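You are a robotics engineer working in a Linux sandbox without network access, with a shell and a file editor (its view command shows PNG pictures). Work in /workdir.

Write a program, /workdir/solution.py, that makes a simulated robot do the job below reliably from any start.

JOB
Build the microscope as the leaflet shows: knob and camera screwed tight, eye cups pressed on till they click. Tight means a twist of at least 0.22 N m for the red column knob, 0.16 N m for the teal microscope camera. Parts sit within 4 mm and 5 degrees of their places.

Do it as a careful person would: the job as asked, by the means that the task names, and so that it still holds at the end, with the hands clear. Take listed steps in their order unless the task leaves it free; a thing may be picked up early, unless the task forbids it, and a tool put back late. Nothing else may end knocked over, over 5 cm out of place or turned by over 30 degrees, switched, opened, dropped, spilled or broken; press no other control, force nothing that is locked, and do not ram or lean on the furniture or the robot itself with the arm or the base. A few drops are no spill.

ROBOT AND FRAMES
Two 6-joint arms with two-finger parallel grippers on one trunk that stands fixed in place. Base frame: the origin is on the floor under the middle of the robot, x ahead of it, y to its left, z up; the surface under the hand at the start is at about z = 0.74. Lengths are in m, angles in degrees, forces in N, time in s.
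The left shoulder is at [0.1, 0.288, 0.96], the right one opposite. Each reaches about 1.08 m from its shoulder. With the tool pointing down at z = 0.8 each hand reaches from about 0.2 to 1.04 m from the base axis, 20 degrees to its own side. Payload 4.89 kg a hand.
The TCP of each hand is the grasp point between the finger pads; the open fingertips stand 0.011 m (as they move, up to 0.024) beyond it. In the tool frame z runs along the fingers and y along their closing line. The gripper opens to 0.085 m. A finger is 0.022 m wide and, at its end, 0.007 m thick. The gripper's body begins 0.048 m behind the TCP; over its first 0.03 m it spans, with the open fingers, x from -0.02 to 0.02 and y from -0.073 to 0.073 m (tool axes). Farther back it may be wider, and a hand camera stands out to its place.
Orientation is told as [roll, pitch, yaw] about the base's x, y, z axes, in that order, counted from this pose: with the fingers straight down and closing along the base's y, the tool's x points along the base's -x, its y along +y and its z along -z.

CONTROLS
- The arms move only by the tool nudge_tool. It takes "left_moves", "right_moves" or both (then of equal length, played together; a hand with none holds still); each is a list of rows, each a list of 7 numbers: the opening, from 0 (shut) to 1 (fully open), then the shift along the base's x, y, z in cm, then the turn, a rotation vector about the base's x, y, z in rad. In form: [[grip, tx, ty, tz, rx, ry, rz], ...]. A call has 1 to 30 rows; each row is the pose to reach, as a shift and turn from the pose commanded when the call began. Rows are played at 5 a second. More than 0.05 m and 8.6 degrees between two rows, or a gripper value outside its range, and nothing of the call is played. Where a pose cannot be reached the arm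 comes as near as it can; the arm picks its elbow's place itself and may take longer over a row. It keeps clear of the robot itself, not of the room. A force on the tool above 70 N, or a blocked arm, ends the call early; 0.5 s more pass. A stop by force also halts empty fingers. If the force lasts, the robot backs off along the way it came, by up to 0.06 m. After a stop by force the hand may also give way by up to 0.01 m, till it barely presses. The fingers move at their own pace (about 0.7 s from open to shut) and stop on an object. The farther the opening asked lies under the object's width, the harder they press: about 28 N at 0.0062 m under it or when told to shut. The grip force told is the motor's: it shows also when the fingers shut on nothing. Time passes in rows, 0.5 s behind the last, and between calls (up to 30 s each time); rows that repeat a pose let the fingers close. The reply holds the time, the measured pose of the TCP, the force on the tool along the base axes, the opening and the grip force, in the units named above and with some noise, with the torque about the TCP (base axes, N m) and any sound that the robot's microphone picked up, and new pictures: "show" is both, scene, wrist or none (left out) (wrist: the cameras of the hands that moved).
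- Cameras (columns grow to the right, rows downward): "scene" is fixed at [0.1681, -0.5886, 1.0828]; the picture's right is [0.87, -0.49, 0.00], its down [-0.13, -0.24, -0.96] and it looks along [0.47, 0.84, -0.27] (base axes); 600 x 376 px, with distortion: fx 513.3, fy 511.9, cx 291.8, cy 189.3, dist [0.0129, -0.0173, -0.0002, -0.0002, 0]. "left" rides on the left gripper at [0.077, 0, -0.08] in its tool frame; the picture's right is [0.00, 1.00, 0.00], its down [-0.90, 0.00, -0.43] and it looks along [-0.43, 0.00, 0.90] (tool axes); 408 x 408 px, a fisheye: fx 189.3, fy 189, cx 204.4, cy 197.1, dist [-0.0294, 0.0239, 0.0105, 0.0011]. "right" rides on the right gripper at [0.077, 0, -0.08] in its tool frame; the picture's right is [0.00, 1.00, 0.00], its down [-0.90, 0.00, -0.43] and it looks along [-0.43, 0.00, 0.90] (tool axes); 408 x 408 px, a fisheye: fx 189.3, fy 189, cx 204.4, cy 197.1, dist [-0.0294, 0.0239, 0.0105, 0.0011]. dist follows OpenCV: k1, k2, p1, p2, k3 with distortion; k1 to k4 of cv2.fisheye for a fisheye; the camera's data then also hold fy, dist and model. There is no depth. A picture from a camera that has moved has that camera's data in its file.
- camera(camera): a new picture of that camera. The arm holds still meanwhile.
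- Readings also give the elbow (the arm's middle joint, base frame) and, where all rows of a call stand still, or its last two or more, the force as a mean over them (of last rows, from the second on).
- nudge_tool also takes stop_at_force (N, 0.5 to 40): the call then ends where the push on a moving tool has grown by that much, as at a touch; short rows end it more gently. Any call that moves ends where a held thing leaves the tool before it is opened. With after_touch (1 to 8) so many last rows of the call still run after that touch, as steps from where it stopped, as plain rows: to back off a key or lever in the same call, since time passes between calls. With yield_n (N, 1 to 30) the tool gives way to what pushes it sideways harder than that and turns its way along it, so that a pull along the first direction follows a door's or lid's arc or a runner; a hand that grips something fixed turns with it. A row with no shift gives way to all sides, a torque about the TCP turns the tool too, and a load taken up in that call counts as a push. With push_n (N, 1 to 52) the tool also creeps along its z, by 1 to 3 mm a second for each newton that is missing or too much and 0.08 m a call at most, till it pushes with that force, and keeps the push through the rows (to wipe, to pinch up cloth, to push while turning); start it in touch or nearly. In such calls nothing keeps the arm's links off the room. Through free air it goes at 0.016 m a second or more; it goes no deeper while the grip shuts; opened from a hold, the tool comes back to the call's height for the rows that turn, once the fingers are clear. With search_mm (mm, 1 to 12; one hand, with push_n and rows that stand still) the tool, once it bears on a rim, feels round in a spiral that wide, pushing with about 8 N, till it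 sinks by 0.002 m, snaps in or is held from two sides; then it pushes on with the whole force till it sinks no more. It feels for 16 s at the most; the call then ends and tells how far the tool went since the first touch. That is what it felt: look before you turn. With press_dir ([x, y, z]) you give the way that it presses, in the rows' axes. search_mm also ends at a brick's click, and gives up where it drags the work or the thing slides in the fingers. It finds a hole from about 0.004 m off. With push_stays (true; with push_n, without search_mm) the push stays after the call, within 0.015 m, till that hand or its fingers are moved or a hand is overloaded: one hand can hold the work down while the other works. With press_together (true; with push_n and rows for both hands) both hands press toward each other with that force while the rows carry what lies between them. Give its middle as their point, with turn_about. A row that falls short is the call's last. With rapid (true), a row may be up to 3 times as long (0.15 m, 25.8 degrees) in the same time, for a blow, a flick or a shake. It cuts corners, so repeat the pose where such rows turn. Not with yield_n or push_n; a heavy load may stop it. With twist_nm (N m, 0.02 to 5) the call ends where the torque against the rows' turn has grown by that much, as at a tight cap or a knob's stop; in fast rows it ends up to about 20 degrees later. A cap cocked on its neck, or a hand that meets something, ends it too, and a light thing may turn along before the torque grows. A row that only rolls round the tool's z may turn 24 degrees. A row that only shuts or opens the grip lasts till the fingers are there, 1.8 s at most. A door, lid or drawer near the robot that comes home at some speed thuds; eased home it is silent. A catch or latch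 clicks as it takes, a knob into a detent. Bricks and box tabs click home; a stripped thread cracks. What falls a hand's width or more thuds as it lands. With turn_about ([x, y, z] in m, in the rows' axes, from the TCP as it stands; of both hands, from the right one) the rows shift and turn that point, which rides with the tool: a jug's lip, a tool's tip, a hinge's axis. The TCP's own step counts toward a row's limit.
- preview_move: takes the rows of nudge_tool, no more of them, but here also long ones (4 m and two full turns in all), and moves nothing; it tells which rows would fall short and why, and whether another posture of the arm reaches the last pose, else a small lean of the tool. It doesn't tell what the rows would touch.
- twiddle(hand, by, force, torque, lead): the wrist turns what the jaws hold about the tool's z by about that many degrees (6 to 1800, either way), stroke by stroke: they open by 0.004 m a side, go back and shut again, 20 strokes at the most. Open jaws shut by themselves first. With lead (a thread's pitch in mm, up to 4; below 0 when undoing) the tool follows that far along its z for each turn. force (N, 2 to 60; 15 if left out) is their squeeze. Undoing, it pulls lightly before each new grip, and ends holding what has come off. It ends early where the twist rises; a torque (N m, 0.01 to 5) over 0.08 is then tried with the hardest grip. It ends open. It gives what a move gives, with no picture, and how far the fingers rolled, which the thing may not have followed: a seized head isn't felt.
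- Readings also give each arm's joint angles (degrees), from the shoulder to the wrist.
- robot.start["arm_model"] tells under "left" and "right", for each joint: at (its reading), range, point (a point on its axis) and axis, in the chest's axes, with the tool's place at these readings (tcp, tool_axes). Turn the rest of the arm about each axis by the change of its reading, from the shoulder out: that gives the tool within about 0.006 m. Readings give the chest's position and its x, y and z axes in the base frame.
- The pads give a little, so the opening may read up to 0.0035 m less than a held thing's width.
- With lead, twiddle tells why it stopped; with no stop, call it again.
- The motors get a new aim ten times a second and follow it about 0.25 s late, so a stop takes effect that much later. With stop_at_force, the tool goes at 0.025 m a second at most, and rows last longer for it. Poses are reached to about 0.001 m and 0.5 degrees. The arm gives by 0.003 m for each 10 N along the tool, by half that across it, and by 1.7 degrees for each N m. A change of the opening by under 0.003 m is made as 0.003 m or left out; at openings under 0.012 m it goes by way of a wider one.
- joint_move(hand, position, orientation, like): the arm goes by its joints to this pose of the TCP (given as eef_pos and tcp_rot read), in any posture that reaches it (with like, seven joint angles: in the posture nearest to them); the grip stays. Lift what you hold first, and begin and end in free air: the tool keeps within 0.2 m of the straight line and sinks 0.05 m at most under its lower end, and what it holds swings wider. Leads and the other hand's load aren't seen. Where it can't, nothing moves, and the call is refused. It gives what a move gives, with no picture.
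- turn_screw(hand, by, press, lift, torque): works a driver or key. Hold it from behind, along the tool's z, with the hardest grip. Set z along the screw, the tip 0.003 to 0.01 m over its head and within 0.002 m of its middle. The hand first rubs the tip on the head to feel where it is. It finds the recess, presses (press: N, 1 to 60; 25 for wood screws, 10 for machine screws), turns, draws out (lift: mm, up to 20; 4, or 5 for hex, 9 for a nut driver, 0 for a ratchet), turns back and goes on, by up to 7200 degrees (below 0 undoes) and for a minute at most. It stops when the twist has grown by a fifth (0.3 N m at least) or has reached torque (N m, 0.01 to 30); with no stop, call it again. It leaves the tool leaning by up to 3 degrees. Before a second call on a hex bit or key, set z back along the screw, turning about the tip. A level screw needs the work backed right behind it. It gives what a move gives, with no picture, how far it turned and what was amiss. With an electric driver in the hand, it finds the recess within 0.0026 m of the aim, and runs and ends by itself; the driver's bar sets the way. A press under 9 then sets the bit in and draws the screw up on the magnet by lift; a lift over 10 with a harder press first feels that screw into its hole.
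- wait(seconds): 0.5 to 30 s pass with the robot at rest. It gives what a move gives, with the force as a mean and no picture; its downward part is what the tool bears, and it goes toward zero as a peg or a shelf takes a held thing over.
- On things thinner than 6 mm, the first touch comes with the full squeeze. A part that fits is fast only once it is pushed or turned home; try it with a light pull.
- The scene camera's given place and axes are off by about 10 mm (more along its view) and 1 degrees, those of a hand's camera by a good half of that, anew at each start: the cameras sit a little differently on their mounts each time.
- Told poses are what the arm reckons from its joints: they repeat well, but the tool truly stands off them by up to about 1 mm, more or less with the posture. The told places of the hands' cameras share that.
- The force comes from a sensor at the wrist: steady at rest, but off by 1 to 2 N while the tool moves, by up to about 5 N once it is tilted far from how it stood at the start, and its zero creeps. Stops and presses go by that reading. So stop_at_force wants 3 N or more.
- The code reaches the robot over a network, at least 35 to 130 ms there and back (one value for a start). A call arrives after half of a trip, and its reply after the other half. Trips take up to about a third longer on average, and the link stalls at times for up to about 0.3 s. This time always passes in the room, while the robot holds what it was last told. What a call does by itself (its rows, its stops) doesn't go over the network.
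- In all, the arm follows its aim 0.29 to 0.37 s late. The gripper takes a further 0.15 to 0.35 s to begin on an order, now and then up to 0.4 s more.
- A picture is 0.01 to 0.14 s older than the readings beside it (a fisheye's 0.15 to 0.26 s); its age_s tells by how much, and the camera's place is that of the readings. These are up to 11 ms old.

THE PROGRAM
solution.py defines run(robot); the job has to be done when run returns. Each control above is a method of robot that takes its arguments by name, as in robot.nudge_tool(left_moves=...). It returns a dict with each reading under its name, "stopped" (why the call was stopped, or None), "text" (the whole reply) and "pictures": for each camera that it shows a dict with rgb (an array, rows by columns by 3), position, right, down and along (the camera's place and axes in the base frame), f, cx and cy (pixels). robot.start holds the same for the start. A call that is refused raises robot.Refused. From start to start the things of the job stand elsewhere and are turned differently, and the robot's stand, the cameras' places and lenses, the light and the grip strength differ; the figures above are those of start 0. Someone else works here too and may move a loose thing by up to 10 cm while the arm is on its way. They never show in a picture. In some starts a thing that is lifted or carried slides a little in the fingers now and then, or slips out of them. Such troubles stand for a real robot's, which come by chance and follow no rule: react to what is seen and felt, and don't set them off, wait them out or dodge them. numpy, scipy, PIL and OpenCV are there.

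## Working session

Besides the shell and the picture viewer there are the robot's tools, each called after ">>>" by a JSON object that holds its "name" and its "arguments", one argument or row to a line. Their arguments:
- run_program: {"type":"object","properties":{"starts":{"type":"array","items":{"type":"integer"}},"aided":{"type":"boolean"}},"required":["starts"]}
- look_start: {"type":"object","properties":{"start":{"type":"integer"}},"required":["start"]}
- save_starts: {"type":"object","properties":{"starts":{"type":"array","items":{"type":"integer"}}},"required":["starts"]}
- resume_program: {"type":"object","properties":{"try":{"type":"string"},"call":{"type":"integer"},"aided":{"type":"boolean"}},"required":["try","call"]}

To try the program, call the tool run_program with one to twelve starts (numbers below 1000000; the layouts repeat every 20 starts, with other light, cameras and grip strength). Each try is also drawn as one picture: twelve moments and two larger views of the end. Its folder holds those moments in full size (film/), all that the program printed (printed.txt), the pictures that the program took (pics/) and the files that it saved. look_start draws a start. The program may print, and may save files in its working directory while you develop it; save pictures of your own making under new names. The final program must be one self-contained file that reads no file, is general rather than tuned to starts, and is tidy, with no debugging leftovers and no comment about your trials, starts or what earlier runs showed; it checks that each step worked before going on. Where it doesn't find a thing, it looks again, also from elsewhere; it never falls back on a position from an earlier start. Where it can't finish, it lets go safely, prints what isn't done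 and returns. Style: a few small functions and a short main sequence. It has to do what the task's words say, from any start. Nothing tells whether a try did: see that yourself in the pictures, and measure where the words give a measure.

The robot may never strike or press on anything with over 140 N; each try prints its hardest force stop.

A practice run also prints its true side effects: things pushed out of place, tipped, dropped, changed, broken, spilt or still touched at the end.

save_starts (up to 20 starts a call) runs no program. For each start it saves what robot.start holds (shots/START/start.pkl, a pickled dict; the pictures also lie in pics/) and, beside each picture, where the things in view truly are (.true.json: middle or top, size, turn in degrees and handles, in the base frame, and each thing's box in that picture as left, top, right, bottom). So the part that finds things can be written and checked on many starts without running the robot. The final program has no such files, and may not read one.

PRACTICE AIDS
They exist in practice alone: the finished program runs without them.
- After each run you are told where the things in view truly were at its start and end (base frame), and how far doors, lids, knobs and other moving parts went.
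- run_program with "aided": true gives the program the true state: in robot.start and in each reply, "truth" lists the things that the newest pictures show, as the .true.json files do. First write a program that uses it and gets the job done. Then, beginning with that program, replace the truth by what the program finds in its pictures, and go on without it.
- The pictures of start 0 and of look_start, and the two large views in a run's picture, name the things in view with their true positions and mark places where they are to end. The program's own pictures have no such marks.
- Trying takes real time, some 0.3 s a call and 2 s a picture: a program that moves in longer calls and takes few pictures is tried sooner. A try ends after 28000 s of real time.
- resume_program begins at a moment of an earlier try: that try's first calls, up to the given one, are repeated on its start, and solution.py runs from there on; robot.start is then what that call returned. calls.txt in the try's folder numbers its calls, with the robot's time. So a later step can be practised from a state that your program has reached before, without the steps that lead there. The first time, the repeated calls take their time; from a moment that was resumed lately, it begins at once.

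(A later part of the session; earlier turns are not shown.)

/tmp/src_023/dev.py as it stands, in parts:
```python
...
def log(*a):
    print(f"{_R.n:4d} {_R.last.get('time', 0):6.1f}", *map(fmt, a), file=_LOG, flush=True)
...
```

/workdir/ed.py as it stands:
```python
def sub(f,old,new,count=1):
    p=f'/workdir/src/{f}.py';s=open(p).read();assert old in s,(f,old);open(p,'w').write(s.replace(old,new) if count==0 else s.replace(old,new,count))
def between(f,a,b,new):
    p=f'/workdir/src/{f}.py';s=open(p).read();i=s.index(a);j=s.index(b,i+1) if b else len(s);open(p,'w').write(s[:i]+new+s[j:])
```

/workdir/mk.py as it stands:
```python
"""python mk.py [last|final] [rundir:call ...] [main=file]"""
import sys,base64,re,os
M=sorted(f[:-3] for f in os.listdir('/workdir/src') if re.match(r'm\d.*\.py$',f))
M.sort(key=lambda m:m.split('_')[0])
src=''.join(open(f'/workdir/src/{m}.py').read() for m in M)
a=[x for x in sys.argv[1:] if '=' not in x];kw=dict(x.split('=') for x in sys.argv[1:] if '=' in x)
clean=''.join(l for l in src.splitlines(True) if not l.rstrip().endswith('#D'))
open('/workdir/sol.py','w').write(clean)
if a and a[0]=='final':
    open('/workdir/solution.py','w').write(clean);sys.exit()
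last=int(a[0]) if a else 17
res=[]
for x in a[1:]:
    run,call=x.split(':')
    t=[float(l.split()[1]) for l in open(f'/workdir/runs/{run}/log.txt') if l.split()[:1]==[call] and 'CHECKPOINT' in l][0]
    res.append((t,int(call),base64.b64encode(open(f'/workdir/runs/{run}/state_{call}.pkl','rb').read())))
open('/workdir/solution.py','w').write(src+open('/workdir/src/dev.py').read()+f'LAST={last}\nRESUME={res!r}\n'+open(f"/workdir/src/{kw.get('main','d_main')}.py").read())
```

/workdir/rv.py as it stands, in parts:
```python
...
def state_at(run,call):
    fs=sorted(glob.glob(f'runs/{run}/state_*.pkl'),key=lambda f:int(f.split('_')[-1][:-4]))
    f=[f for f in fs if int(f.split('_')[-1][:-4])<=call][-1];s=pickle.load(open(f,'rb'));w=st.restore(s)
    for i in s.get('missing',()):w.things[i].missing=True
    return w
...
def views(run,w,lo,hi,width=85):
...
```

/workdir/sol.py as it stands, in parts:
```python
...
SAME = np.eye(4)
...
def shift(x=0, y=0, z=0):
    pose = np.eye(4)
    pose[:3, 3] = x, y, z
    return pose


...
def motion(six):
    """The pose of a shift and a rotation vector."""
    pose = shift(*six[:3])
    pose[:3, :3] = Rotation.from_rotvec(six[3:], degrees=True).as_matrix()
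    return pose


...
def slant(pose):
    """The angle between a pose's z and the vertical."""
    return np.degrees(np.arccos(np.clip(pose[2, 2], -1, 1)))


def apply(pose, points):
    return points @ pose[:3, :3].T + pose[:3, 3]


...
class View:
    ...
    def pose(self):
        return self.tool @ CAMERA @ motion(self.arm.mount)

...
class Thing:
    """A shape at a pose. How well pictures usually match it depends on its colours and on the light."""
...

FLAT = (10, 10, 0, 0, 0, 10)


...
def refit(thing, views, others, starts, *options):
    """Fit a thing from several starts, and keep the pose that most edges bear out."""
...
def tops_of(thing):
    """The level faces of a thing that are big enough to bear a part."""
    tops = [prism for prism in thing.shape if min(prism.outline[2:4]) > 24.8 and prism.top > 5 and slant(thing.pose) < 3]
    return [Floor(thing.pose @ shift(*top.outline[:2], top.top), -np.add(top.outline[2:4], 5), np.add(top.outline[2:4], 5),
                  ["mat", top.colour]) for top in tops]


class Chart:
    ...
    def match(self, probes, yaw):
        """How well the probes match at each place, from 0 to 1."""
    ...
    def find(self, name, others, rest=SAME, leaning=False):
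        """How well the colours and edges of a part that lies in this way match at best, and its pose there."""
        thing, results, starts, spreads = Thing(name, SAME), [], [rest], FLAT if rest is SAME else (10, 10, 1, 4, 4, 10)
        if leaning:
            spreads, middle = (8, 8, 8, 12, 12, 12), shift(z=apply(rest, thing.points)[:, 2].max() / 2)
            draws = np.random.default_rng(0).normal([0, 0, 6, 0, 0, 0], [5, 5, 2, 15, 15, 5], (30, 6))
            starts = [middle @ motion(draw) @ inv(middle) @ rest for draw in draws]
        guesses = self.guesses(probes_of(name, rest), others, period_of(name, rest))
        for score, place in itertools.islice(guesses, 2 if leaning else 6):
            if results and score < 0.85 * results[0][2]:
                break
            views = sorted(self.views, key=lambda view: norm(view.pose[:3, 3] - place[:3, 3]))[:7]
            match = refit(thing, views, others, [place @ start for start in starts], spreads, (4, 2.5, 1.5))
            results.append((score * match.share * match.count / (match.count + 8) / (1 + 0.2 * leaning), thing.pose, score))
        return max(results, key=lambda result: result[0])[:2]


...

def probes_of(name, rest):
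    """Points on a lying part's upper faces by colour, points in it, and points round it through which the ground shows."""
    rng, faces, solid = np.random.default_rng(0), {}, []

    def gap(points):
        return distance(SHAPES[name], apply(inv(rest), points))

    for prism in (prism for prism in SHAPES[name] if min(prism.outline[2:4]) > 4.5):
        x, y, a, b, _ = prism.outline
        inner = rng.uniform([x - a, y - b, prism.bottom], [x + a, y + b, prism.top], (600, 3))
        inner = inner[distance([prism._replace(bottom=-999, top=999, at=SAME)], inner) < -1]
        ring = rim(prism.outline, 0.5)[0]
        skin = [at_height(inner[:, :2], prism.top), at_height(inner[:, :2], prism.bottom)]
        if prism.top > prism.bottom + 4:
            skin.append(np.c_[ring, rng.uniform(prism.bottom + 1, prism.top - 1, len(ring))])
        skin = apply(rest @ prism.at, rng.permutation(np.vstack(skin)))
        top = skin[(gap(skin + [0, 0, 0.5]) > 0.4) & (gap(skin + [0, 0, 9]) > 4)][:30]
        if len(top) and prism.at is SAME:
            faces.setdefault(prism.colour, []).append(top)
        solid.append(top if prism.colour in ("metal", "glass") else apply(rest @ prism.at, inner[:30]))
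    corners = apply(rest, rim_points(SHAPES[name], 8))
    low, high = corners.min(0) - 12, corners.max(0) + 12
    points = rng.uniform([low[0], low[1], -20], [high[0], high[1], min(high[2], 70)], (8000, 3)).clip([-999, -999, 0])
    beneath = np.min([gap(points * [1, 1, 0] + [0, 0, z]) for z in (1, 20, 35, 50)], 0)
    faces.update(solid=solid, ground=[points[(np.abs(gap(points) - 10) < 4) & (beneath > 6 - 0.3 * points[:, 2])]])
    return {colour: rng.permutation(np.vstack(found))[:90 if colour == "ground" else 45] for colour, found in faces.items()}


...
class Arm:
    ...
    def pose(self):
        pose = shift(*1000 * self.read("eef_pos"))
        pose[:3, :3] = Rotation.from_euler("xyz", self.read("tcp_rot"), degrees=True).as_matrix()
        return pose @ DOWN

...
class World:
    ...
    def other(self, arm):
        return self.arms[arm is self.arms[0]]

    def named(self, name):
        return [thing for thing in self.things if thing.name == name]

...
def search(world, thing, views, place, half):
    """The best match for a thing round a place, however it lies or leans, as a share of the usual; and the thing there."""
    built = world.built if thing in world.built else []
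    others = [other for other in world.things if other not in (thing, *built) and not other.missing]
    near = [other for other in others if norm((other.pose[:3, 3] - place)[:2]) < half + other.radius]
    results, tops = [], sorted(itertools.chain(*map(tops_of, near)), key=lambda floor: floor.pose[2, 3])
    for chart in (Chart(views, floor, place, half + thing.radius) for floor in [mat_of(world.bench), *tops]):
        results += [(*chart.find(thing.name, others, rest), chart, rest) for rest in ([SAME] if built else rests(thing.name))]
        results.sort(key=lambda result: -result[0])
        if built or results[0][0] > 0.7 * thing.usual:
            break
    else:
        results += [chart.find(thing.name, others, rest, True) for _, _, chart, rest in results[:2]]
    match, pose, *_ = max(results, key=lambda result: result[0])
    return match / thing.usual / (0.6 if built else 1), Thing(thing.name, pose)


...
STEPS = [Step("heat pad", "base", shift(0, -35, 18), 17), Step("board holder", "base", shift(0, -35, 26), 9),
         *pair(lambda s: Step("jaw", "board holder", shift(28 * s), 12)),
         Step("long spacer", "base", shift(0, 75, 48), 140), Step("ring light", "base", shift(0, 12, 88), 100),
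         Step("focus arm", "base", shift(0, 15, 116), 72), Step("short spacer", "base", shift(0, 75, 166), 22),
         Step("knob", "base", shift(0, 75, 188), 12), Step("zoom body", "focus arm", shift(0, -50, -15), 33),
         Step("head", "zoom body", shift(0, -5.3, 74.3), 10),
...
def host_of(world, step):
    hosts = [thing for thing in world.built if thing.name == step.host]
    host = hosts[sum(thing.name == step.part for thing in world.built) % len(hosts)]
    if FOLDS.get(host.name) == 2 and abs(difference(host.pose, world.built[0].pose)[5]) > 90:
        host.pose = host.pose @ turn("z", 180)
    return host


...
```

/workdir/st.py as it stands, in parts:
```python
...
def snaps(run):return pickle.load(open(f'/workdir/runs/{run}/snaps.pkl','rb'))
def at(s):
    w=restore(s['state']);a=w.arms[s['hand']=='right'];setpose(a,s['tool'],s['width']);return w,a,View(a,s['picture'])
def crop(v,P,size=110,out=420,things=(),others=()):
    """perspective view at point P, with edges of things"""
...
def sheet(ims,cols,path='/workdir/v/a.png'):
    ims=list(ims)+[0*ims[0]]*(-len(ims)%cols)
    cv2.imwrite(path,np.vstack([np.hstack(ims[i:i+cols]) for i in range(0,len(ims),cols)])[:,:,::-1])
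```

View /workdir/v/a.png

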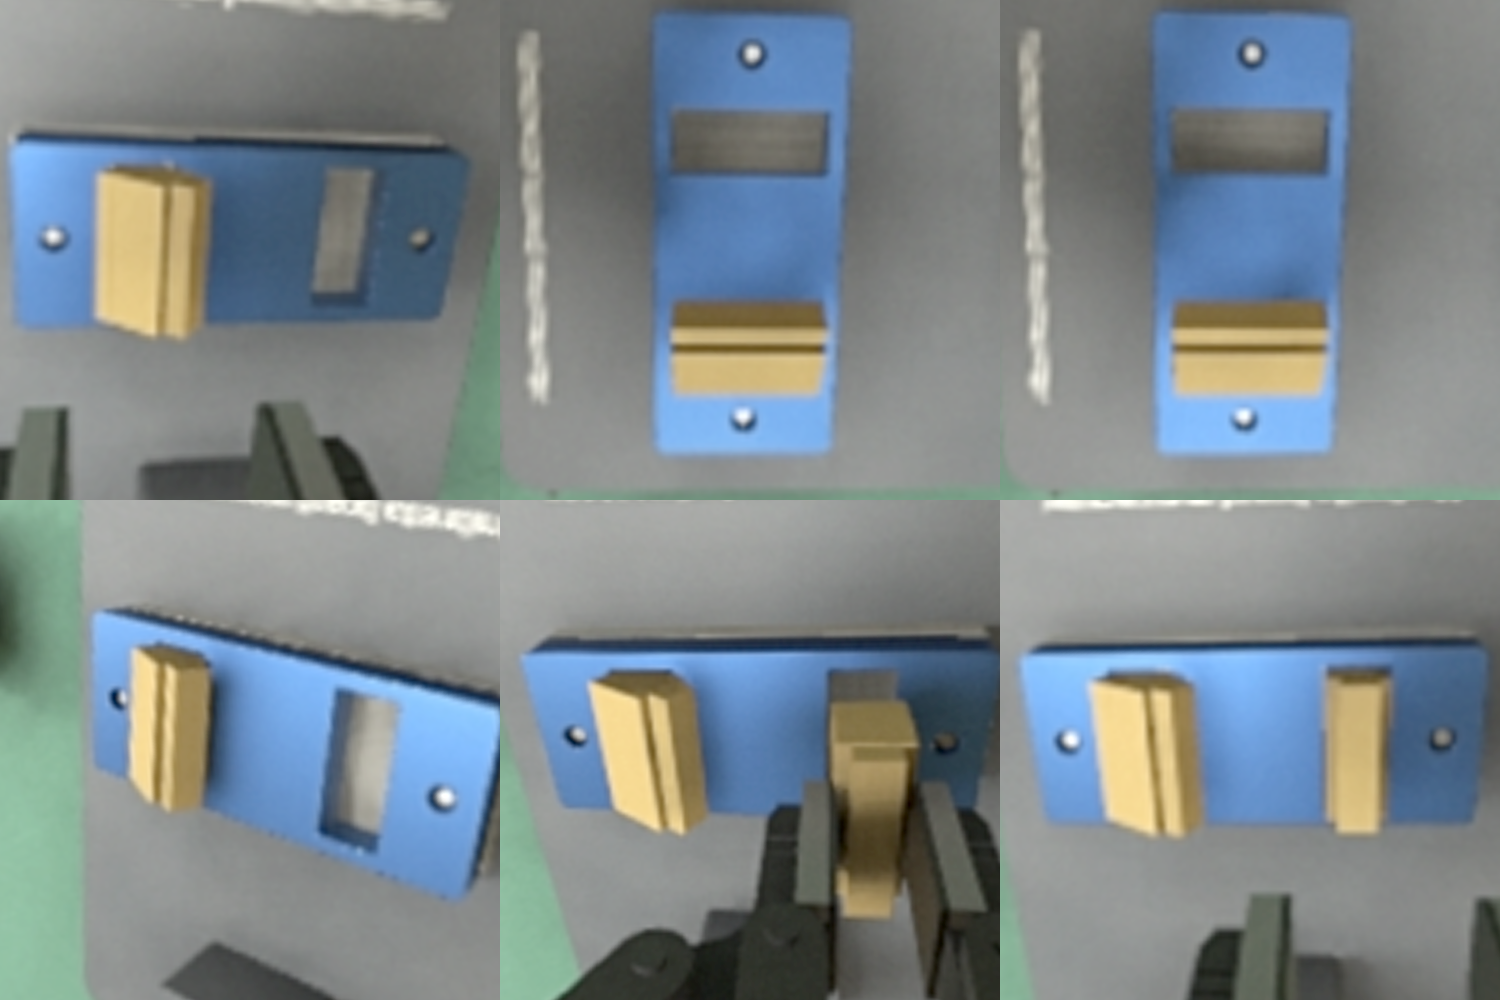

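```bash
cd /workdir; awk '/DROPPED jaw/{f=1} f' runs/027_start316/log.txt | grep -v "CHECKP" | cut -c1-250 | sed 's/the force on the tool changed by as much as was asked; the commanded pose now lies on the row.s line, as far along as the tool got/F/' | head -70; cat rv.py
```

```text
 132  350.5 DROPPED jaw 7 24 rel base [-283.17 -35.19 99.57] slant 14.85
 132  350.5 TROUBLE dropped
 141  370.6 again jaw 0.40 [0.48 0.31 0.20 0.19 0.02 0.01 0.01 0.00] [741.87 584.62 758.88] 88.74 [-2.04 1.08 18.88 -115.11 64.25 104.01]
 141  370.6 plan 112.36 left jaw [22.64 0.00 8.00 0.00 90.00 0.00] 40 FERRY 88.74 90.00
 143  396.4 before grasp 0.51 [-0.85 0.98 0.00 -0.00 0.00 -5.73]
 146  403.2 gripped None 0.00 [25.80] [2.00 1.70 15.30 -0.03 -0.07 -0.02] [-2.58 -0.75 -8.82 0.02 0.54 0.11]
 148  407.1 TROUBLE the hand did not get hold of the jaw
 157  428.6 again jaw 0.40 [0.36 0.24 0.22 0.17 0.04 0.02 0.01 0.00] [729.25 573.99 758.87] 86.40 [-11.77 -11.61 -0.01 115.52 -135.28 -7.54]
 157  428.6 MISSING ring light 0.26
 166  453.3 again ring light 0.51 [0.41 0.31 0.07 0.06 0.05] [769.85 590.73 740.00] 0.00 [-6.80 -2.88 0.00 0.00 0.00 3.74]
 166  453.3 plan 112.27 left jaw [22.64 0.00 8.00 0.00 90.00 0.00] 40 FERRY 86.40 90.00
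 168  474.4 before grasp 0.50 [-1.37 0.62 0.00 0.00 -0.00 -3.40]
 171  481.3 STOPPED stopped in row 2 (left hand): the held thing left the tool; the commanded pose is now the measured one 0.00
 172  482.5 gripped None 0.00 [29.00] [-0.10 0.50 0.40 -0.09 -0.03 0.01] [-0.07 0.43 -0.13 -0.02 0.03 -0.04]
 174  486.4 TROUBLE the hand did not get hold of the jaw
 183  507.2 again jaw 0.40 [0.35 0.22 0.17 0.15 0.09 0.08 0.05 0.03] [714.38 563.95 758.98] 89.44 [-13.50 -10.65 0.11 -110.70 141.77 6.53]
 183  507.2 plan 112.53 left jaw [21.87 0.00 2.14 0.00 105.00 0.00] 40 FERRY 89.44 90.00
 185  528.0 before grasp 0.54 [1.05 0.23 0.00 -0.00 0.00 0.95]
 188  534.6 gripped None 0.00 [29.60] [-0.20 0.70 1.00 -0.16 -0.05 0.03] [-0.19 -0.14 -0.13 -0.06 -0.31 0.11]
 190  538.5 TROUBLE the hand did not get hold of the jaw
 199  559.4 again jaw 0.40 [0.33 0.29 0.22 0.16 0.09 0.07 0.06 0.05] [693.62 579.95 758.94] 93.20 [-21.81 15.76 -0.05 -140.19 -108.61 0.66]
 199  559.4 plan 15.58 left jaw [-11.06 0.00 31.56 0.00 -45.00 0.00] 40 FERRY 93.20 0.00
 201  574.1 before grasp 0.33 [0.01 1.06 0.00 -0.00 0.00 0.33]
 203  578.9 gripped stopped in row 5 (left hand): F 51.80 [0.20] [-1.80 1.60 2.80 -0.20 -0.12 -0.08] [-3.53 4.52 -5.78 -0
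 205  581.8 TROUBLE the hand did not get hold of the jaw
 214  603.6 again jaw 0.40 [0.32 0.26 0.18 0.15 0.09 0.07 0.06 0.06] [707.95 559.30 758.95] 89.16 [14.32 -21.70 0.01 3.38 -5.24 176.60]
 214  603.6 plan 112.57 left jaw [21.87 0.00 2.14 0.00 105.00 0.00] 40 FERRY 89.16 90.00
 216  624.3 before grasp 0.57 [-0.18 0.24 0.00 -0.00 -0.00 2.67]
 219  631.5 gripped None 0.00 [26.80] [-0.30 0.60 1.10 -0.12 -0.07 0.01] [0.13 -0.64 -0.45 -0.01 -0.09 0.10]
 221  635.2 TROUBLE the hand did not get hold of the jaw
 230  656.3 again jaw 0.40 [0.30 0.28 0.20 0.16 0.10 0.08 0.08 0.06] [693.24 579.89 758.88] 91.73 [-14.54 20.35 -0.07 -144.96 -105.20 -0.53]
 230  656.3 plan 15.48 left jaw [-11.06 0.00 31.56 0.00 -45.00 0.00] 40 FERRY 91.73 0.00
 232  670.6 before grasp 0.38 [0.68 1.41 0.00 -0.00 0.00 -1.06]
 234  675.5 gripped stopped in row 5 (left hand): F 51.80 [0.00] [-1.30 1.40 1.50 -0.19 -0.17 -0.01] [-2.61 3.85 -5.51 0.
 236  678.4 TROUBLE the hand did not get hold of the jaw
 245  700.1 again jaw 0.40 [0.31 0.28 0.19 0.14 0.09 0.09 0.08 0.07] [693.41 579.76 758.91] 93.08 [-0.50 -1.53 0.03 0.89 1.08 1.14]
 245  700.1 plan 15.86 left jaw [-13.55 0.00 28.32 0.00 -60.00 0.00] 40 FERRY 93.08 0.00
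 247  713.6 before grasp 0.33 [0.80 0.76 0.00 -0.00 0.00 -0.43]
 249  718.5 gripped stopped in row 5 (left hand): F 51.80 [0.40] [-0.50 0.40 1.80 -0.13 -0.12 -0.02] [-1.82 1.67 -4.68 0.
 251  721.4 TROUBLE the hand did not get hold of the jaw
 260  743.0 again jaw 0.40 [0.31 0.30 0.21 0.15 0.09 0.08 0.07 0.06] [693.60 580.01 758.86] 93.04 [-0.61 -0.51 -0.05 -0.05 0.00 0.45]
 260  743.0 plan 17.83 left jaw [-19.61 0.00 31.82 0.00 -60.00 0.00] 40 FERRY 93.04 0.00
 262  758.8 before grasp 0.37 [0.40 0.11 0.00 -0.00 -0.00 0.14]
 265  765.8 gripped None 0.00 [25.90] [-0.20 1.10 3.00 -0.11 -0.10 0.00] [-0.19 0.11 -1.55 -0.42 -0.04 0.08]
 267  769.9 TROUBLE the hand did not get hold of the jaw
 276  791.4 again jaw 0.40 [0.32 0.25 0.14 0.14 0.13 0.12 0.10 0.09] [692.46 549.97 759.16] 87.36 [-1.54 -30.16 0.30 -6.66 6.09 -178.88]
 276  791.4 plan 116.29 left jaw [22.64 0.00 8.00 0.00 90.00 0.00] 40 FERRY 87.36 90.00
 278  812.8 before grasp 0.54 [-2.22 2.01 0.00 -0.00 -0.00 0.21]
 281  819.4 gripped None 0.00 [29.10] [0.20 0.50 1.20 -0.07 0.01 0.02] [-0.26 0.37 -0.15 0.21 0.11 -0.08]
 283  823.3 TROUBLE the hand did not get hold of the jaw
 292  845.6 again jaw 0.40 [0.35 0.27 0.14 0.12 0.11 0.10 0.09 0.08] [692.38 550.34 759.02] 90.14 [2.13 -1.63 -0.14 -108.96 141.54 3.89]
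 292  845.6 plan 116.52 left jaw [21.87 0.00 2.14 0.00 105.00 0.00] 40 FERRY 90.14 90.00
 294  868.0 before grasp 0.62 [0.21 -0.49 0.00 -0.00 0.00 0.26]
 297  875.1 gripped None 0.00 [24.50] [0.30 0.60 0.90 -0.14 -0.01 0.03] [0.58 0.16 0.19 0.34 0.15 -0.19]
 299  879.0 TROUBLE the hand did not get hold of the jaw
 308  899.8 again jaw 0.40 [0.33 0.31 0.18 0.12 0.12 0.11 0.08 0.08] [686.90 558.37 775.94] 173.87 [-5.69 8.51 16.92 -73.90 -61.06 0.82]
 308  899.8 plan 115.03 left jaw [16.01 0.00 -8.01 0.00 135.00 0.00] 40 FERRY 173.87 90.00
 311  938.3 before grasp 0.30 [2.17 -1.67 0.00 -0.00 0.00 -1.52]
 314  945.1 gripped None 0.00 [29.10] [-0.60 0.30 0.80 -0.15 -0.14 -0.01] [-0.23 -0.30 -0.32 0.19 0.36 0.16]
 316  949.0 TROUBLE the hand did not get hold of the jaw
 325  971.0 again jaw 0.40 [0.36 0.31 0.18 0.13 0.12 0.11 0.08 0.07] [687.18 558.64 775.55] 173.26 [-1.89 1.95 -0.39 14.05 -14.24 -178.29]
 325  971.0 plan 114.96 left jaw [16.01 0.00 -8.01 0.00 135.00 0.00] 40 FERRY 173.26 90.00
 328 1009.4 before grasp 0.30 [2.05 -1.63 0.00 0.00 0.00 -0.66]
 331 1016.3 gripped None 0.00 [28.70] [-0.80 0.50 0.90 -0.17 -0.17 -0.01] [-0.03 -0.20 0.08 0.18 -0.12 0.10]
 333 1020.0 TROUBLE the hand did not get hold of the jaw
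 342 1042.1 again jaw 0.40 [0.36 0.30 0.16 0.12 0.12 0.10 0.09 0.07] [686.63 558.20 775.62] 173.42 [-2.61 1.19 0.07 14.46 -14.84 -178.20]
 342 1042.1 plan 116.56 left jaw [-19.61 0.00 -3.32 -0.00 -120.00 -0.00] 40 FERRY 173.42 90.00
 344 1075.9 before grasp 0.37 [1.43 1.35 0.00 -0.00 0.00 -4.25]
 347 1082.8 gripped None 0.00 [27.70] [-1.00 0.30 0.60 -0.15 -0.18 -0.07] [0.59 0.35 -0.77 0.10 0.05 -0.09]
 349 1086.5 TROUBLE the hand did not get hold of the jaw
"""rebuild views of a run from its pics"""
import st,pickle,glob,json,re
from sol import *
def state_at(run,call):
    fs=sorted(glob.glob(f'runs/{run}/state_*.pkl'),key=lambda f:int(f.split('_')[-1][:-4]))
    f=[f for f in fs if int(f.split('_')[-1][:-4])<=call][-1];s=pickle.load(open(f,'rb'));w=st.restore(s)
    for i in s.get('missing',()):w.things[i].missing=True
    return w
def campose(c):
    T=np.eye(4);T[:3,:3]=np.c_[c['right'],c['down'],c['along']];U,_,V=np.linalg.svd(T[:3,:3]);T[:3,:3]=U@V;T[:3,3]=1000*np.array(c['position']);return T
def pics(run):
    cams=[int(l.split()[0]) for l in open(f'runs/{run}/calls.txt') if l.rstrip().endswith('camera')]
    fs=[f for f in sorted(glob.glob(f'runs/{run}/pics/*.json')) if '/000_' not in f]
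    assert len(cams)==len(fs),(len(cams),len(fs))
    return dict(zip(cams,fs))
def views(run,w,lo,hi,width=85):
    told={}
    for c in pickle.load(open(f'runs/{run}/views.pkl','rb'))[2:]:told[c['hand']]=inv(c['tool'])@campose(c)
    V=[]
    for n,f in pics(run).items():
        if lo<=n<=hi:
            c=json.load(open(f));c['rgb']=cv2.imread(f[:-4]+'png')[:,:,::-1].copy();h=f.split('_')[-1][:-5];a=w.arms[h=='right']
            st.setpose(a,campose(c)@inv(told[h]),width);V.append(View(a,c));V[-1].n=n
    return V
```

```bash
cd /workdir; awk '/==== zoom body/{f=1} f' runs/027_start305/log.txt | grep -v "CHECKP\|rival\|stack\|host" | cut -c1-230 | head -70
```

```text
 543 1600.0 plan 0.51 left zoom body [0.00 0.00 69.92 0.00 0.00 0.00] 56  0.00 0.46
 546 1609.3 before grasp 0.68 [0.11 -0.35 0.00 0.00 0.00 -0.39]
 549 1616.8 gripped None 55.90 [37.40] [0.20 0.40 0.70 -0.02 -0.02 -0.02] [0.20 0.47 0.12 -0.30 -0.05 -0.25]
 552 1623.0 SOUND heard: thud
 552 1623.0 HEARD heard: thud [-10.12 420.12 252.34 -0.21 0.09 -3.98]
 552 1623.0 DROPPED zoom body 12 27 rel base [88.24 -10.42 160.60] slant 0.54
 552 1623.0 TROUBLE dropped
 561 1641.6 again zoom body 0.51 [0.54 0.26 0.21 0.20 0.15 0.14 0.10 0.09] [488.68 198.37 757.03] 68.66 [-61.52 0.60 17.03 64.96 36.48 -69.90]
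 561 1641.6 MISSING eyepiece 0.24
 570 1668.3 again eyepiece 0.40 [0.39 0.21 0.15] [456.66 105.75 754.62] 89.72 [-2.72 -8.65 14.62 90.64 63.54 -104.74]
 570 1668.3 plan 1.66 left zoom body [-2.42 0.00 71.52 0.00 -10.00 0.00] 56  68.66 0.46
 572 1675.8 before grasp 0.78 [0.12 -0.56 0.00 0.00 -0.00 0.20]
 575 1682.6 gripped None 55.90 [37.50] [-0.90 -2.50 -0.60 0.26 -0.07 -0.04] [0.37 -0.38 0.49 0.19 -0.31 -0.01]
 579 1692.5 hold 0.69 261.41 [-0.40 -0.17] loose 0.68 256.39 [-0.08 -0.17 -0.43 -0.00 0.01 -0.01] 55.90 
 582 1697.8 lower 29 at [-0.62 0.06 28.57 -0.20 0.10 0.03] [0.00 0.10 -3.60 0.01 0.00 -0.02] 
 583 1700.8 lower -3 at [-0.09 0.47 0.57 0.10 0.10 0.08] [-0.60 -0.10 3.90 0.06 0.22 -0.01] 
 586 1704.5 on seat 1 0.78 [-0.27 0.26 1.68 0.04 -0.79 -0.04]
 586 1704.5 released 0.79 [-0.19 0.30 -0.01 -0.01 -0.14 -0.16]
 586 1704.5 plan 1.17 left head [-0.00 19.58 28.52 7.85 -7.85 89.75] 56  0.00 0.37
 588 1710.8 before grasp 0.65 [0.04 1.18 0.00 0.00 0.00 0.06]
 591 1718.0 gripped None 55.90 [37.90] [0.50 0.40 0.30 0.06 0.02 -0.03] [0.21 0.20 -0.18 -0.15 -0.12 0.09]
 594 1725.5 SOUND heard: thud, thud, thud, thud
 594 1725.5 HEARD heard: thud, thud, thud, thud [-11.90 552.36 304.83 -7.54 4.55 31.59]
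 594 1725.5 DROPPED head 11 19 rel base [120.28 127.61 271.51] slant 1.24
 594 1725.5 TROUBLE dropped
 603 1744.7 again head 0.40 [0.49 0.16 0.13 0.12 0.11 0.11 0.10 0.10 0.10] [779.55 250.93 797.24] 171.81 [93.59 91.07 57.24 -176.05 -6.21 13.55]
 603 1744.7 MISSING eyepiece 0.01
 603 1744.7 MISSING eyepiece 0.02
 612 1775.1 again eyepiece 0.40 [0.11 0.10 0.09 0.08 0.08 0.08 0.06 0.05 0.05 0.05 0.03 0.03 0.03 0.02 0.02 0.10 0.10] [567.05 268.31 922.40] 175.65 [-112.40 111.90 182.40 126.97 121.60 -1.83]
 621 1821.5 again eyepiece 0.40 [0.13 0.10 0.10 0.09 0.09 0.09 0.08 0.08 0.08 0.08 0.07 0.06 0.06 0.06 0.06 0.06 0.04 0.03 0.03 0.01 0.00 0.00 0.00 0.00 0.20 0.10] [799.47 -163.93 924.80] 145.76 [120.03 -320.34 184.80 -105.68 -106
 631 1877.4 again eyepiece 0.40 [0.10 0.09 0.09 0.09 0.08 0.08 0.08 0.07 0.07 0.06 0.06 0.06 0.06 0.06 0.06 0.05 0.04 0.03 0.03 0.01 0.00 0.00 0.00 0.00 0.09 0.10] [504.58 249.63 792.58] 89.22 [-174.86 93.22 52.58 -83.99 48.74 69.
 641 1930.3 again eyepiece 0.40 [0.13 0.11 0.10 0.10 0.09 0.09 0.09 0.08 0.08 0.07 0.07 0.07 0.06 0.06 0.06 0.05 0.04 0.03 0.03 0.03 0.03 0.00 0.00 0.00 0.10 0.09] [799.09 -229.20 926.57] 178.58 [119.65 -385.61 186.57 -125.55 -128
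 667 2019.2 again eyepiece 0.40 [0.14 0.14 0.12 0.11 0.09 0.09 0.08 0.08 0.08 0.07 0.07 0.07 0.06 0.05 0.05 0.05 0.05 0.05 0.04 0.03 0.02 0.00 0.00 0.00 0.11 0.10] [778.58 -195.81 926.47] 178.97 [99.14 -352.22 186.47 125.05 128.05
 676 2070.2 again eyepiece 0.40 [0.08 0.07 0.07 0.06 0.04 0.04 0.09 0.10] [337.51 -22.98 786.69] 170.94 [-119.14 -128.72 32.07 106.59 35.20 83.79]
 685 2107.3 again eyepiece 0.40 [0.15 0.14 0.13 0.12 0.12 0.12 0.11 0.10 0.09 0.08 0.08 0.08 0.07 0.07 0.06 0.05 0.05 0.04 0.00 0.00 0.00 0.17 0.14] [566.88 267.67 895.22] 91.97 [110.22 161.92 140.61 -1.95 19.48 96.24]
 694 2159.1 again eyepiece 0.40 [0.10 0.10 0.09 0.09 0.09 0.08 0.08 0.08 0.08 0.07 0.06 0.06 0.06 0.05 0.05 0.04 0.03 0.03 0.00 0.00 0.00 0.08 0.13] [638.70 -159.79 795.66] 156.55 [182.05 -265.54 41.04 69.99 44.07 85.91]
 703 2208.1 again eyepiece 0.40 [0.18 0.11 0.10 0.10 0.09 0.09 0.09 0.09 0.08 0.08 0.08 0.07 0.07 0.07 0.07 0.07 0.06 0.05 0.05 0.04 0.03 0.00 0.00 0.00 0.20 0.11] [811.64 -280.43 931.69] 163.17 [354.98 -386.18 177.07 100.90 -27.1
 713 2263.7 again eyepiece 0.40 [0.12 0.12 0.10 0.10 0.10 0.09 0.09 0.09 0.09 0.08 0.08 0.07 0.07 0.07 0.07 0.06 0.05 0.05 0.05 0.04 0.03 0.00 0.00 0.00 0.11 0.10] [784.62 -231.49 926.31] 178.02 [327.96 -337.24 171.70 80.65 -36.96
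 738 2346.8 again eyepiece 0.40 [0.13 0.12 0.11 0.10 0.10 0.09 0.09 0.09 0.08 0.07 0.07 0.07 0.07 0.06 0.06 0.04 0.04 0.04 0.04 0.03 0.03 0.00 0.00 0.00 0.11 0.11] [784.50 -231.77 926.49] 178.64 [327.85 -337.51 171.87 81.19 -37.28
 738 2346.8 plan 210.93 left head [-0.00 22.00 0.08 127.28 127.28 -0.00] 56 FERRY 171.81 171.81
 740 2381.5 before grasp 0.91 [0.32 -0.05 0.00 0.00 0.00 0.15]
 743 2388.5 gripped None 55.90 [38.20] [-0.40 0.80 1.80 -0.08 -0.13 -0.01] [-0.49 0.24 0.02 -0.03 0.10 -0.24]
 746 2395.6 hold 0.86 351.06 [0.04 0.11] loose 0.87 352.58 [-0.09 0.22 0.31 -0.00 0.28 -0.21] 55.90 
 748 2400.1 lowered [-0.08 -0.16 0.43 0.10 -0.17 -0.07] [-1.00 1.90 -1.90 -0.16 -0.11 -0.01]
 751 2403.4 set down 0.89 False [-0.03 -0.07 0.00 0.00 -0.00 0.13]
 751 2403.4 plan 119.79 left head [-7.80 7.20 2.20 -166.30 0.00 68.88] 64 FERRY 171.81 90.00
 754 2443.4 before grasp 0.86 [0.62 -0.15 0.00 -0.00 0.00 -0.41]
 757 2450.4 gripped None 64.00 [37.60] [-2.10 2.40 4.30 0.01 -0.56 0.39] [0.32 0.09 0.09 0.33 -0.13 -0.03]
 761 2460.6 hold 0.63 198.74 [-0.69 0.42] loose 0.66 207.35 [0.11 0.55 0.32 0.25 0.98 0.25] 64.00 
 763 2464.8 lowered [-0.42 0.48 1.47 -0.12 -0.10 -0.16] [-2.20 3.30 1.30 0.12 -0.58 0.43]
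 766 2468.1 set down 0.75 False [-2.61 -0.31 0.00 -0.00 -0.00 -1.07]
 766 2468.1 plan 6.62 left head [-7.67 18.87 58.03 7.85 -29.31 29.31] 30  90.00 0.37
 769 2481.2 before grasp 0.53 [0.12 0.37 0.00 0.00 -0.00 1.60]
 772 2487.9 gripped None 30.00 [37.80] [-0.40 -1.70 -0.90 0.25 -0.08 0.00] [-0.20 -0.22 -0.45 -0.14 0.30 0.33]
 775 2495.7 hold 0.55 251.13 [0.18 -0.77] loose 0.59 260.87 [0.19 -0.13 -0.11 -0.57 -0.82 -0.98] 30.00 
 778 2501.4 lower -3 at [0.03 -1.03 7.62 -0.42 -0.28 0.05] [-1.50 3.20 -1.50 -0.25 -0.13 -0.07] stopped in row 10 (left hand):
 779 2504.5 search [-0.18 -0.67 -0.13 -0.74 0.11 -0.50] [-1.20 3.10 -2.50 -0.26 -0.22 -0.02] the left tool went since the first touch: [0.001, -0.0006, -0.0077] | stopped in row 3 (left hand): it sank and bears again, or is held f
 780 2506.1 lower -3 at [-0.18 -0.67 -0.13 -0.74 0.11 -0.50] [-1.20 3.30 -1.70 -0.24 -0.20 -0.03] stopped in row 4 (left hand): 
 783 2509.4 on seat 1 0.63 [-0.00 0.26 0.48 -0.39 0.12 1.63]
 783 2509.4 released 0.62 [0.29 0.20 0.08 0.14 0.00 1.50]
 783 2509.4 plan 0.00 left eyepiece [0.00 0.00 46.71 0.00 0.00 0.00] 30  0.00 29.77
 785 2530.7 before grasp 0.03 [-1.11 2.43 0.00 0.00 0.00 -0.00]
 785 2530.7 TROUBLE something is not as it was
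 794 2549.7 again eyepiece 0.40 [0.11 0.10 0.10 0.10 0.08 0.08 0.08 0.07 0.06 0.06 0.06 0.05 0.04 0.03 0.01 0.00 0.00 0.00 0.14 0.07] [587.45 255.68 964.11] 89.60 [-90.88 96.85 224.11 -122.43 -8.03 123.21]
 803 2589.1 again eyepiece 0.40 [0.14 0.13 0.10 0.10 0.09 0.08 0.08 0.08 0.08 0.08 0.07 0.07 0.06 0.06 0.06 0.05 0.04 0.04 0.03 0.02 0.00 0.00 0.00 0.00 0.00 0.00 0.00 0.25 0.14] [792.96 -173.07 926.46] 154.87 [114.63 -331.90 186.
 813 2644.9 again eyepiece 0.40 [0.13 0.10 0.10 0.08 0.08 0.08 0.08 0.08 0.07 0.07 0.06 0.06 0.06 0.05 0.05 0.04 0.04 0.03 0.02 0.01 0.00 0.00 0.00 0.00 0.00 0.00 0.00 0.14 0.09] [538.02 324.21 894.50] 174.46 [-140.31 165.38 154.5
 823 2698.0 again eyepiece 0.40 [0.12 0.12 0.10 0.10 0.09 0.08 0.08 0.08 0.08 0.07 0.07 0.06 0.05 0.05 0.05 0.04 0.03 0.03 0.02 0.02 0.00 0.00 0.00 0.00 0.00 0.00 0.00 0.10 0.10] [543.63 321.31 887.46] 176.87 [-134.70 162.48 147.4
 849 2786.8 again eyepiece 0.40 [0.12 0.11 0.11 0.09 0.09 0.09 0.08 0.08 0.08 0.07 0.07 0.07 0.06 0.06 0.06 0.05 0.05 0.05 0.04 0.03 0.01 0.00 0.00 0.00 0.00 0.00 0.00 0.21 0.11] [500.40 302.01 833.64] 165.05 [-177.93 143.18 93.64
 858 2838.2 again eyepiece 0.40 [0.21 0.11 0.11 0.11 0.11 0.09 0.09 0.09 0.09 0.08 0.08 0.07 0.06 0.06 0.06 0.05 0.05 0.05 0.03 0.03 0.02 0.00 0.00 0.00 0.00 0.00 0.00 0.05 0.11] [543.33 297.26 826.30] 178.40 [-135.00 138.42 86.30
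 858 2838.2 MISSING eyepiece 0.06
```

```bash
cd /workdir; export OMP_NUM_THREADS=1; python - <<'E'
from st import *
ims=[]
for s in snaps('027_start316'):
    if s['n'] in (141,143,157,168,199,201) and s['tag']!='missing':
        w,a,v=at(s)
        r=w.named('ring light')[0]
        J=min(w.named('jaw'),key=lambda t:norm(t.pose[:3,3]-r.pose[:3,3]))
        print(s['n'],s['tag'])
        ims.append(crop(v,J.pose[:3,3]*[1,1,0]+[0,0,755],130,320,[J] if s['tag']=='pre' else []))
sheet(ims,5)
E
```

```text
141 again
141 again
141 again
141 again
143 pre
157 again
157 again
157 again
157 again
168 pre
199 again
199 again
199 again
199 again
201 pre
```

View /workdir/v/a.png

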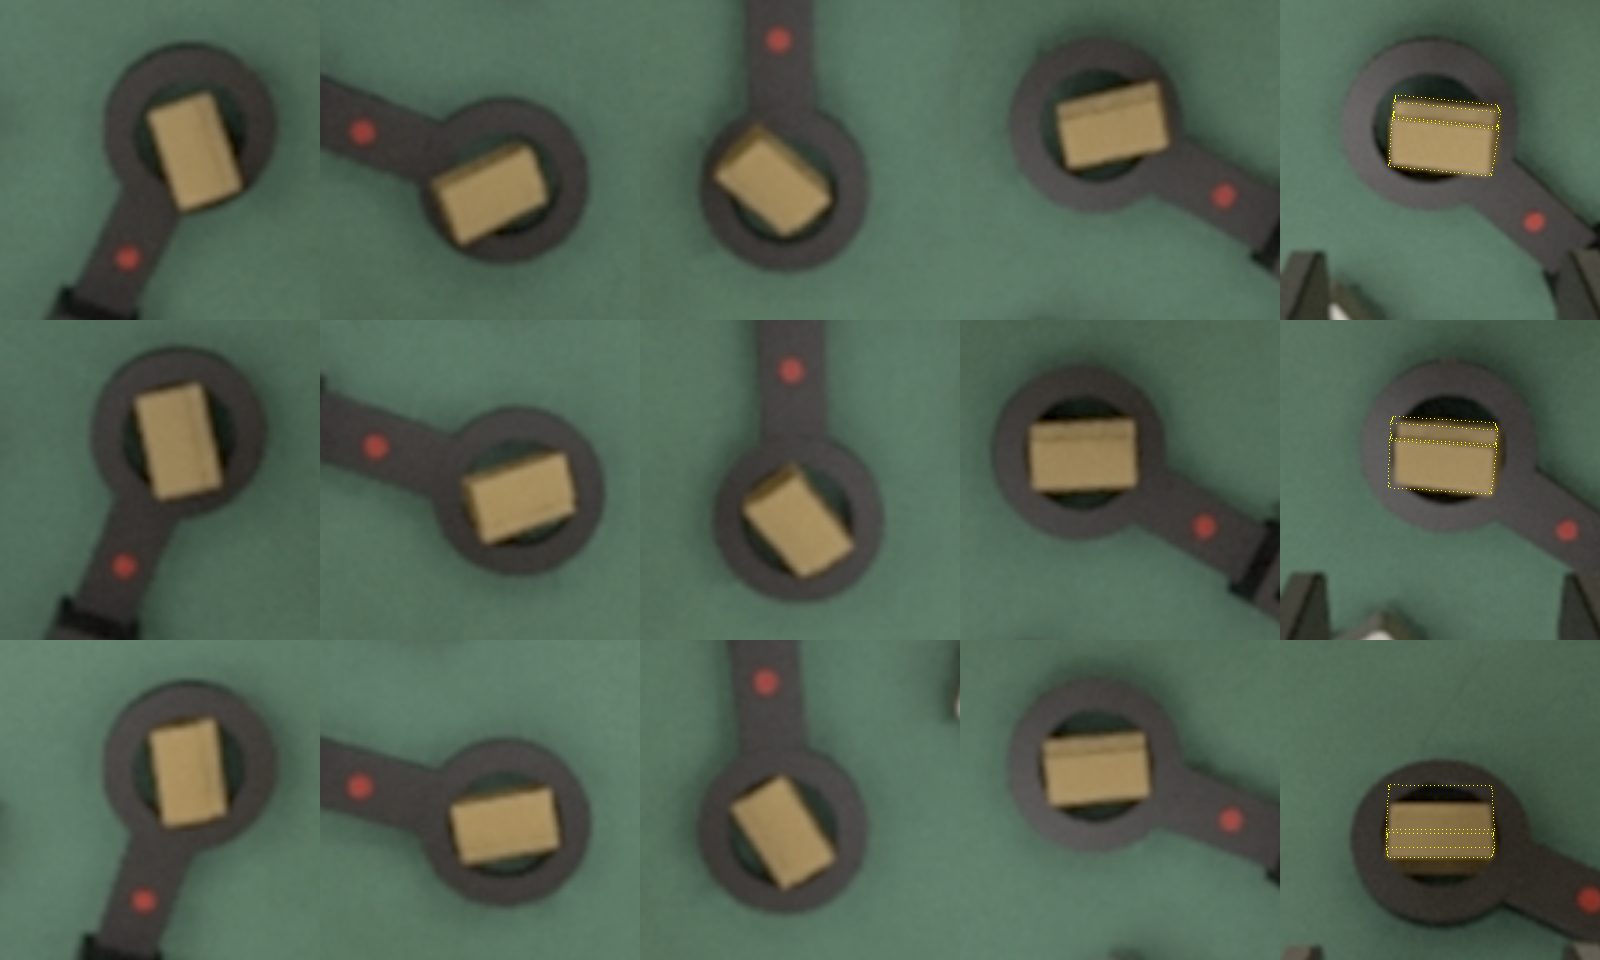

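```bash
cd /workdir; export OMP_NUM_THREADS=1; grep -h SOUND runs/027*/log.txt | awk '{$1=$2="";print}' | sort | uniq -c; grep -A1 "heard: snap" runs/027*/log.txt | grep -v "snap\|^--" | awk '{print $4}' | sort | uniq -c
python - <<'E'
from ed import *
sub('m2c_find','''    tops = [prism for prism in thing.shape if min(prism.outline[2:4]) > 24.8 and prism.top > 5 and slant(thing.pose) < 3]
''','''    tops = [prism for prism in thing.shape if min(prism.outline[2:4]) > 21.9 and slant(thing.pose) < 3]
''')
sub('m4_world','''    near = [other for other in others if norm((other.pose[:3, 3] - place)[:2]) < half + other.radius]
''','''    near = [other for other in others[2:] if norm((other.pose[:3, 3] - place)[:2]) < half + other.radius]
''')
sub('m2c_find','''        thing, results, starts, spreads = Thing(name, SAME), [], [rest], FLAT if rest is SAME else (10, 10, 1, 4, 4, 10)
        if leaning:
            spreads, middle = (8, 8, 8, 12, 12, 12), shift(z=apply(rest, thing.points)[:, 2].max() / 2)
            draws = np.random.default_rng(0).normal([0, 0, 6, 0, 0, 0], [5, 5, 2, 15, 15, 5], (30, 6))
            starts = [middle @ motion(draw) @ inv(middle) @ rest for draw in draws]
''','''        thing, results = Thing(name, SAME), []
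        starts = leanings(thing, rest, 15) if leaning else [rest]
        spreads = ANYHOW if leaning else FLAT if rest is SAME else (10, 10, 1, 4, 4, 10)
''')
sub('m2c_find','''def probes_of(''','''def leanings(thing, rest, angle):
    """Some ways for a thing that lies in this way to be propped up by about that angle."""
    middle = shift(z=apply(rest, thing.points)[:, 2].max() / 2)
    draws = np.random.default_rng(0).normal([0, 0, 6, 0, 0, 0], [5, 5, 2, angle, angle, 5], (30, 6))
    return [middle @ motion(draw) @ inv(middle) @ rest for draw in draws]


def probes_of(''')
sub('m2b_fit','''FLAT = (10, 10, 0, 0, 0, 10)
''','''FLAT, ANYHOW = (10, 10, 0, 0, 0, 10), (8, 8, 8, 12, 12, 12)
''')
E
python mk.py 17; cat > t_seat.py <<'E'
import sys,re,glob,time
from rv import *
from st import *
for run in sys.argv[1:]:
  for d in sorted(glob.glob(f'runs/{run}*')):
    r=d[5:]; step=None
    for l in open(d+'/log.txt'):
        if 'CHECKPOINT ====' in l: name=l.split('==== ')[1].strip(); c0=int(l.split()[0])
        m=re.match(r'\s*(\d+)\s+\S+ on seat ([45]) (\S+) (.*)',l)
        if not m: continue
        n=int(m[1]); w=state_at(r,c0); V=views(r,w,n-9,n)[-int(m[2]):]
        step=STEPS[len(w.built)-1]; seat=host_of(w,step).pose@step.seat
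        cands=[p for p in w.named(name) if p not in w.built]; part=min(cands,key=lambda p:norm((p.pose-seat)[:2,3]))
        others=set(w.things)-set(cands); best=None
        t=time.time()
        trial=Thing(name,seat); match=refit(trial,V,others,[seat,seat@shift(z=6)],(1,1,3,2,2,2),(4,3,2,1.5),seat)
        out=[]
        for ang in (15,30):
            riv=Thing(name,seat); m2=refit(riv,V,others,[seat@p for p in leanings(riv,SAME,ang)],ANYHOW,(4,2.5,1.5))
            out.append(f'{m2.count/match.count:.2f} {m2.share/match.share:.2f} {slant(inv(seat)@riv.pose):.0f}')
        print(r,n,name,m[3],f'{match.share:.2f} {match.count:.0f}',out,f'{time.time()-t:.0f}s',flush=True)
E
python t_seat.py 027_start301 027_start303 027_start318 022 021 2>&1 | tail -70
```

```text
      6   SOUND heard: snap
     34   SOUND heard: thud
      2   SOUND heard: thud, thud
      1   SOUND heard: thud, thud, thud, thud
      6 press
027_start301 80 jaw 0.52 0.40 156 ['1.18 1.14 9', '0.96 0.93 22'] 5s
027_start301 95 jaw 0.55 0.42 179 ['1.28 1.14 21', '1.55 1.35 52'] 6s
027_start301 113 jaw 0.56 0.48 254 ['1.13 0.94 23', '1.17 1.07 53'] 7s
027_start301 153 jaw 0.78 0.46 273 ['1.16 1.04 7', '1.19 1.01 12'] 7s
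027_start301 272 short spacer 0.79 0.38 202 ['1.20 1.17 13', '1.18 1.22 14'] 7s
027_start301 289 knob 0.75 0.49 115 ['1.08 1.09 2', '1.05 1.05 7'] 4s
027_start303 192 focus arm 0.23 0.18 269 ['1.48 1.30 22', '1.38 1.24 18'] 13s
027_start303 656 camera 0.72 0.67 318 ['1.03 1.03 1', '0.74 0.71 2'] 12s
027_start318 104 jaw 0.81 0.79 427 ['0.93 0.98 1', '0.60 0.65 7'] 7s
027_start318 127 jaw 0.74 0.75 402 ['0.99 0.99 2', '0.72 0.73 6'] 7s
027_start318 144 long spacer 0.75 0.54 130 ['0.98 1.05 8', '0.93 1.03 8'] 4s
027_start318 488 eye cup 0.72 0.37 187 ['1.21 0.99 1', '1.50 1.44 10'] 9s
022_start301 139 jaw 0.78 0.68 363 ['1.00 0.98 2', '0.95 0.93 4'] 7s
022_start301 179 jaw 0.80 0.72 367 ['0.97 0.96 3', '0.92 0.93 4'] 7s
022_start301 295 short spacer 0.79 0.55 292 ['1.21 1.03 1', '0.98 0.86 11'] 8s
022_start303 68 board holder 0.08 0.69 628 ['1.16 0.92 1', '1.09 0.94 1'] 7s
022_start309 103 jaw 0.79 0.45 247 ['1.67 1.70 3', '1.73 1.76 3'] 7s
022_start309 126 jaw 0.82 0.81 441 ['0.99 1.02 0', '0.99 0.97 2'] 7s
022_start309 508 adapter 0.71 0.68 381 ['0.99 0.99 0', '0.64 0.64 16'] 11s
022_start313 176 jaw 0.73 0.71 325 ['1.04 1.01 2', '0.73 0.70 17'] 6s
022_start313 276 short spacer 0.74 0.79 270 ['1.02 0.56 4', '1.01 0.66 14'] 8s
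022_start313 491 eyepiece 0.45 0.45 406 ['1.07 1.07 15', '0.91 0.89 21'] 13s
022_start313 514 eyepiece 0.44 0.49 401 ['1.03 0.94 12', '0.95 0.84 21'] 14s
022_start318 156 jaw 0.77 0.73 385 ['0.95 0.97 2', '0.68 0.65 11'] 6s
022_start318 187 jaw 0.07 0.32 136 ['1.32 1.27 4', '1.25 1.22 6'] 5s
021_start204 87 jaw 0.69 0.50 281 ['1.02 1.02 1', '0.99 0.99 2'] 7s
021_start204 110 jaw 0.71 0.51 293 ['0.94 0.91 11', '0.87 0.80 1'] 7s
021_start205 87 jaw 0.65 0.47 235 ['1.19 1.02 10', '1.05 0.99 8'] 7s
021_start205 331 eye cup 0.67 0.45 227 ['1.09 1.02 7', '0.99 0.91 15'] 10s
021_start207 87 jaw 0.74 0.56 303 ['1.01 1.01 1', '1.00 1.00 1'] 7s
021_start208 125 jaw 0.75 0.68 357 ['0.90 0.88 4', '0.71 0.69 11'] 7s
021_start209 86 jaw 0.62 0.50 250 ['0.99 0.97 1', '0.79 0.83 11'] 6s
021_start209 109 jaw 0.60 0.49 220 ['1.06 1.02 7', '1.01 0.86 9'] 7s
021_start209 184 short spacer 0.65 0.43 257 ['0.95 0.98 16', '0.87 0.92 26'] 8s
021_start209 325 eyepiece 0.44 0.39 323 ['1.02 0.87 27', '0.83 0.72 48'] 14s
021_start209 370 eye cup 0.55 0.57 240 ['0.95 0.90 5', '0.94 0.85 5'] 10s
021_start211 197 short spacer 0.75 0.47 295 ['1.00 1.06 6', '0.95 0.98 12'] 8s
021_start213 98 jaw 0.72 0.66 329 ['0.82 0.77 1', '0.93 0.95 5'] 7s
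021_start213 184 short spacer 0.74 0.70 265 ['1.00 0.59 5', '0.96 0.67 12'] 8s
021_start213 305 eyepiece 0.52 0.45 371 ['0.98 0.93 11', '0.91 0.78 42'] 14s
021_start214 86 jaw 0.68 0.51 279 ['1.03 1.03 2', '0.85 0.80 9'] 7s
021_start214 109 jaw 0.69 0.54 291 ['1.00 1.00 2', '0.82 0.82 8'] 7s
021_start215 102 jaw 0.68 0.54 270 ['0.99 0.98 7', '1.00 0.99 7'] 7s
021_start215 125 jaw 0.80 0.56 255 ['1.12 1.15 0', '0.85 0.82 34'] 7s
021_start218 87 jaw 0.74 0.77 404 ['1.00 1.00 1', '0.97 0.99 2'] 6s
021_start218 110 jaw 0.76 0.72 385 ['1.02 1.02 1', '0.98 1.01 3'] 7s
```

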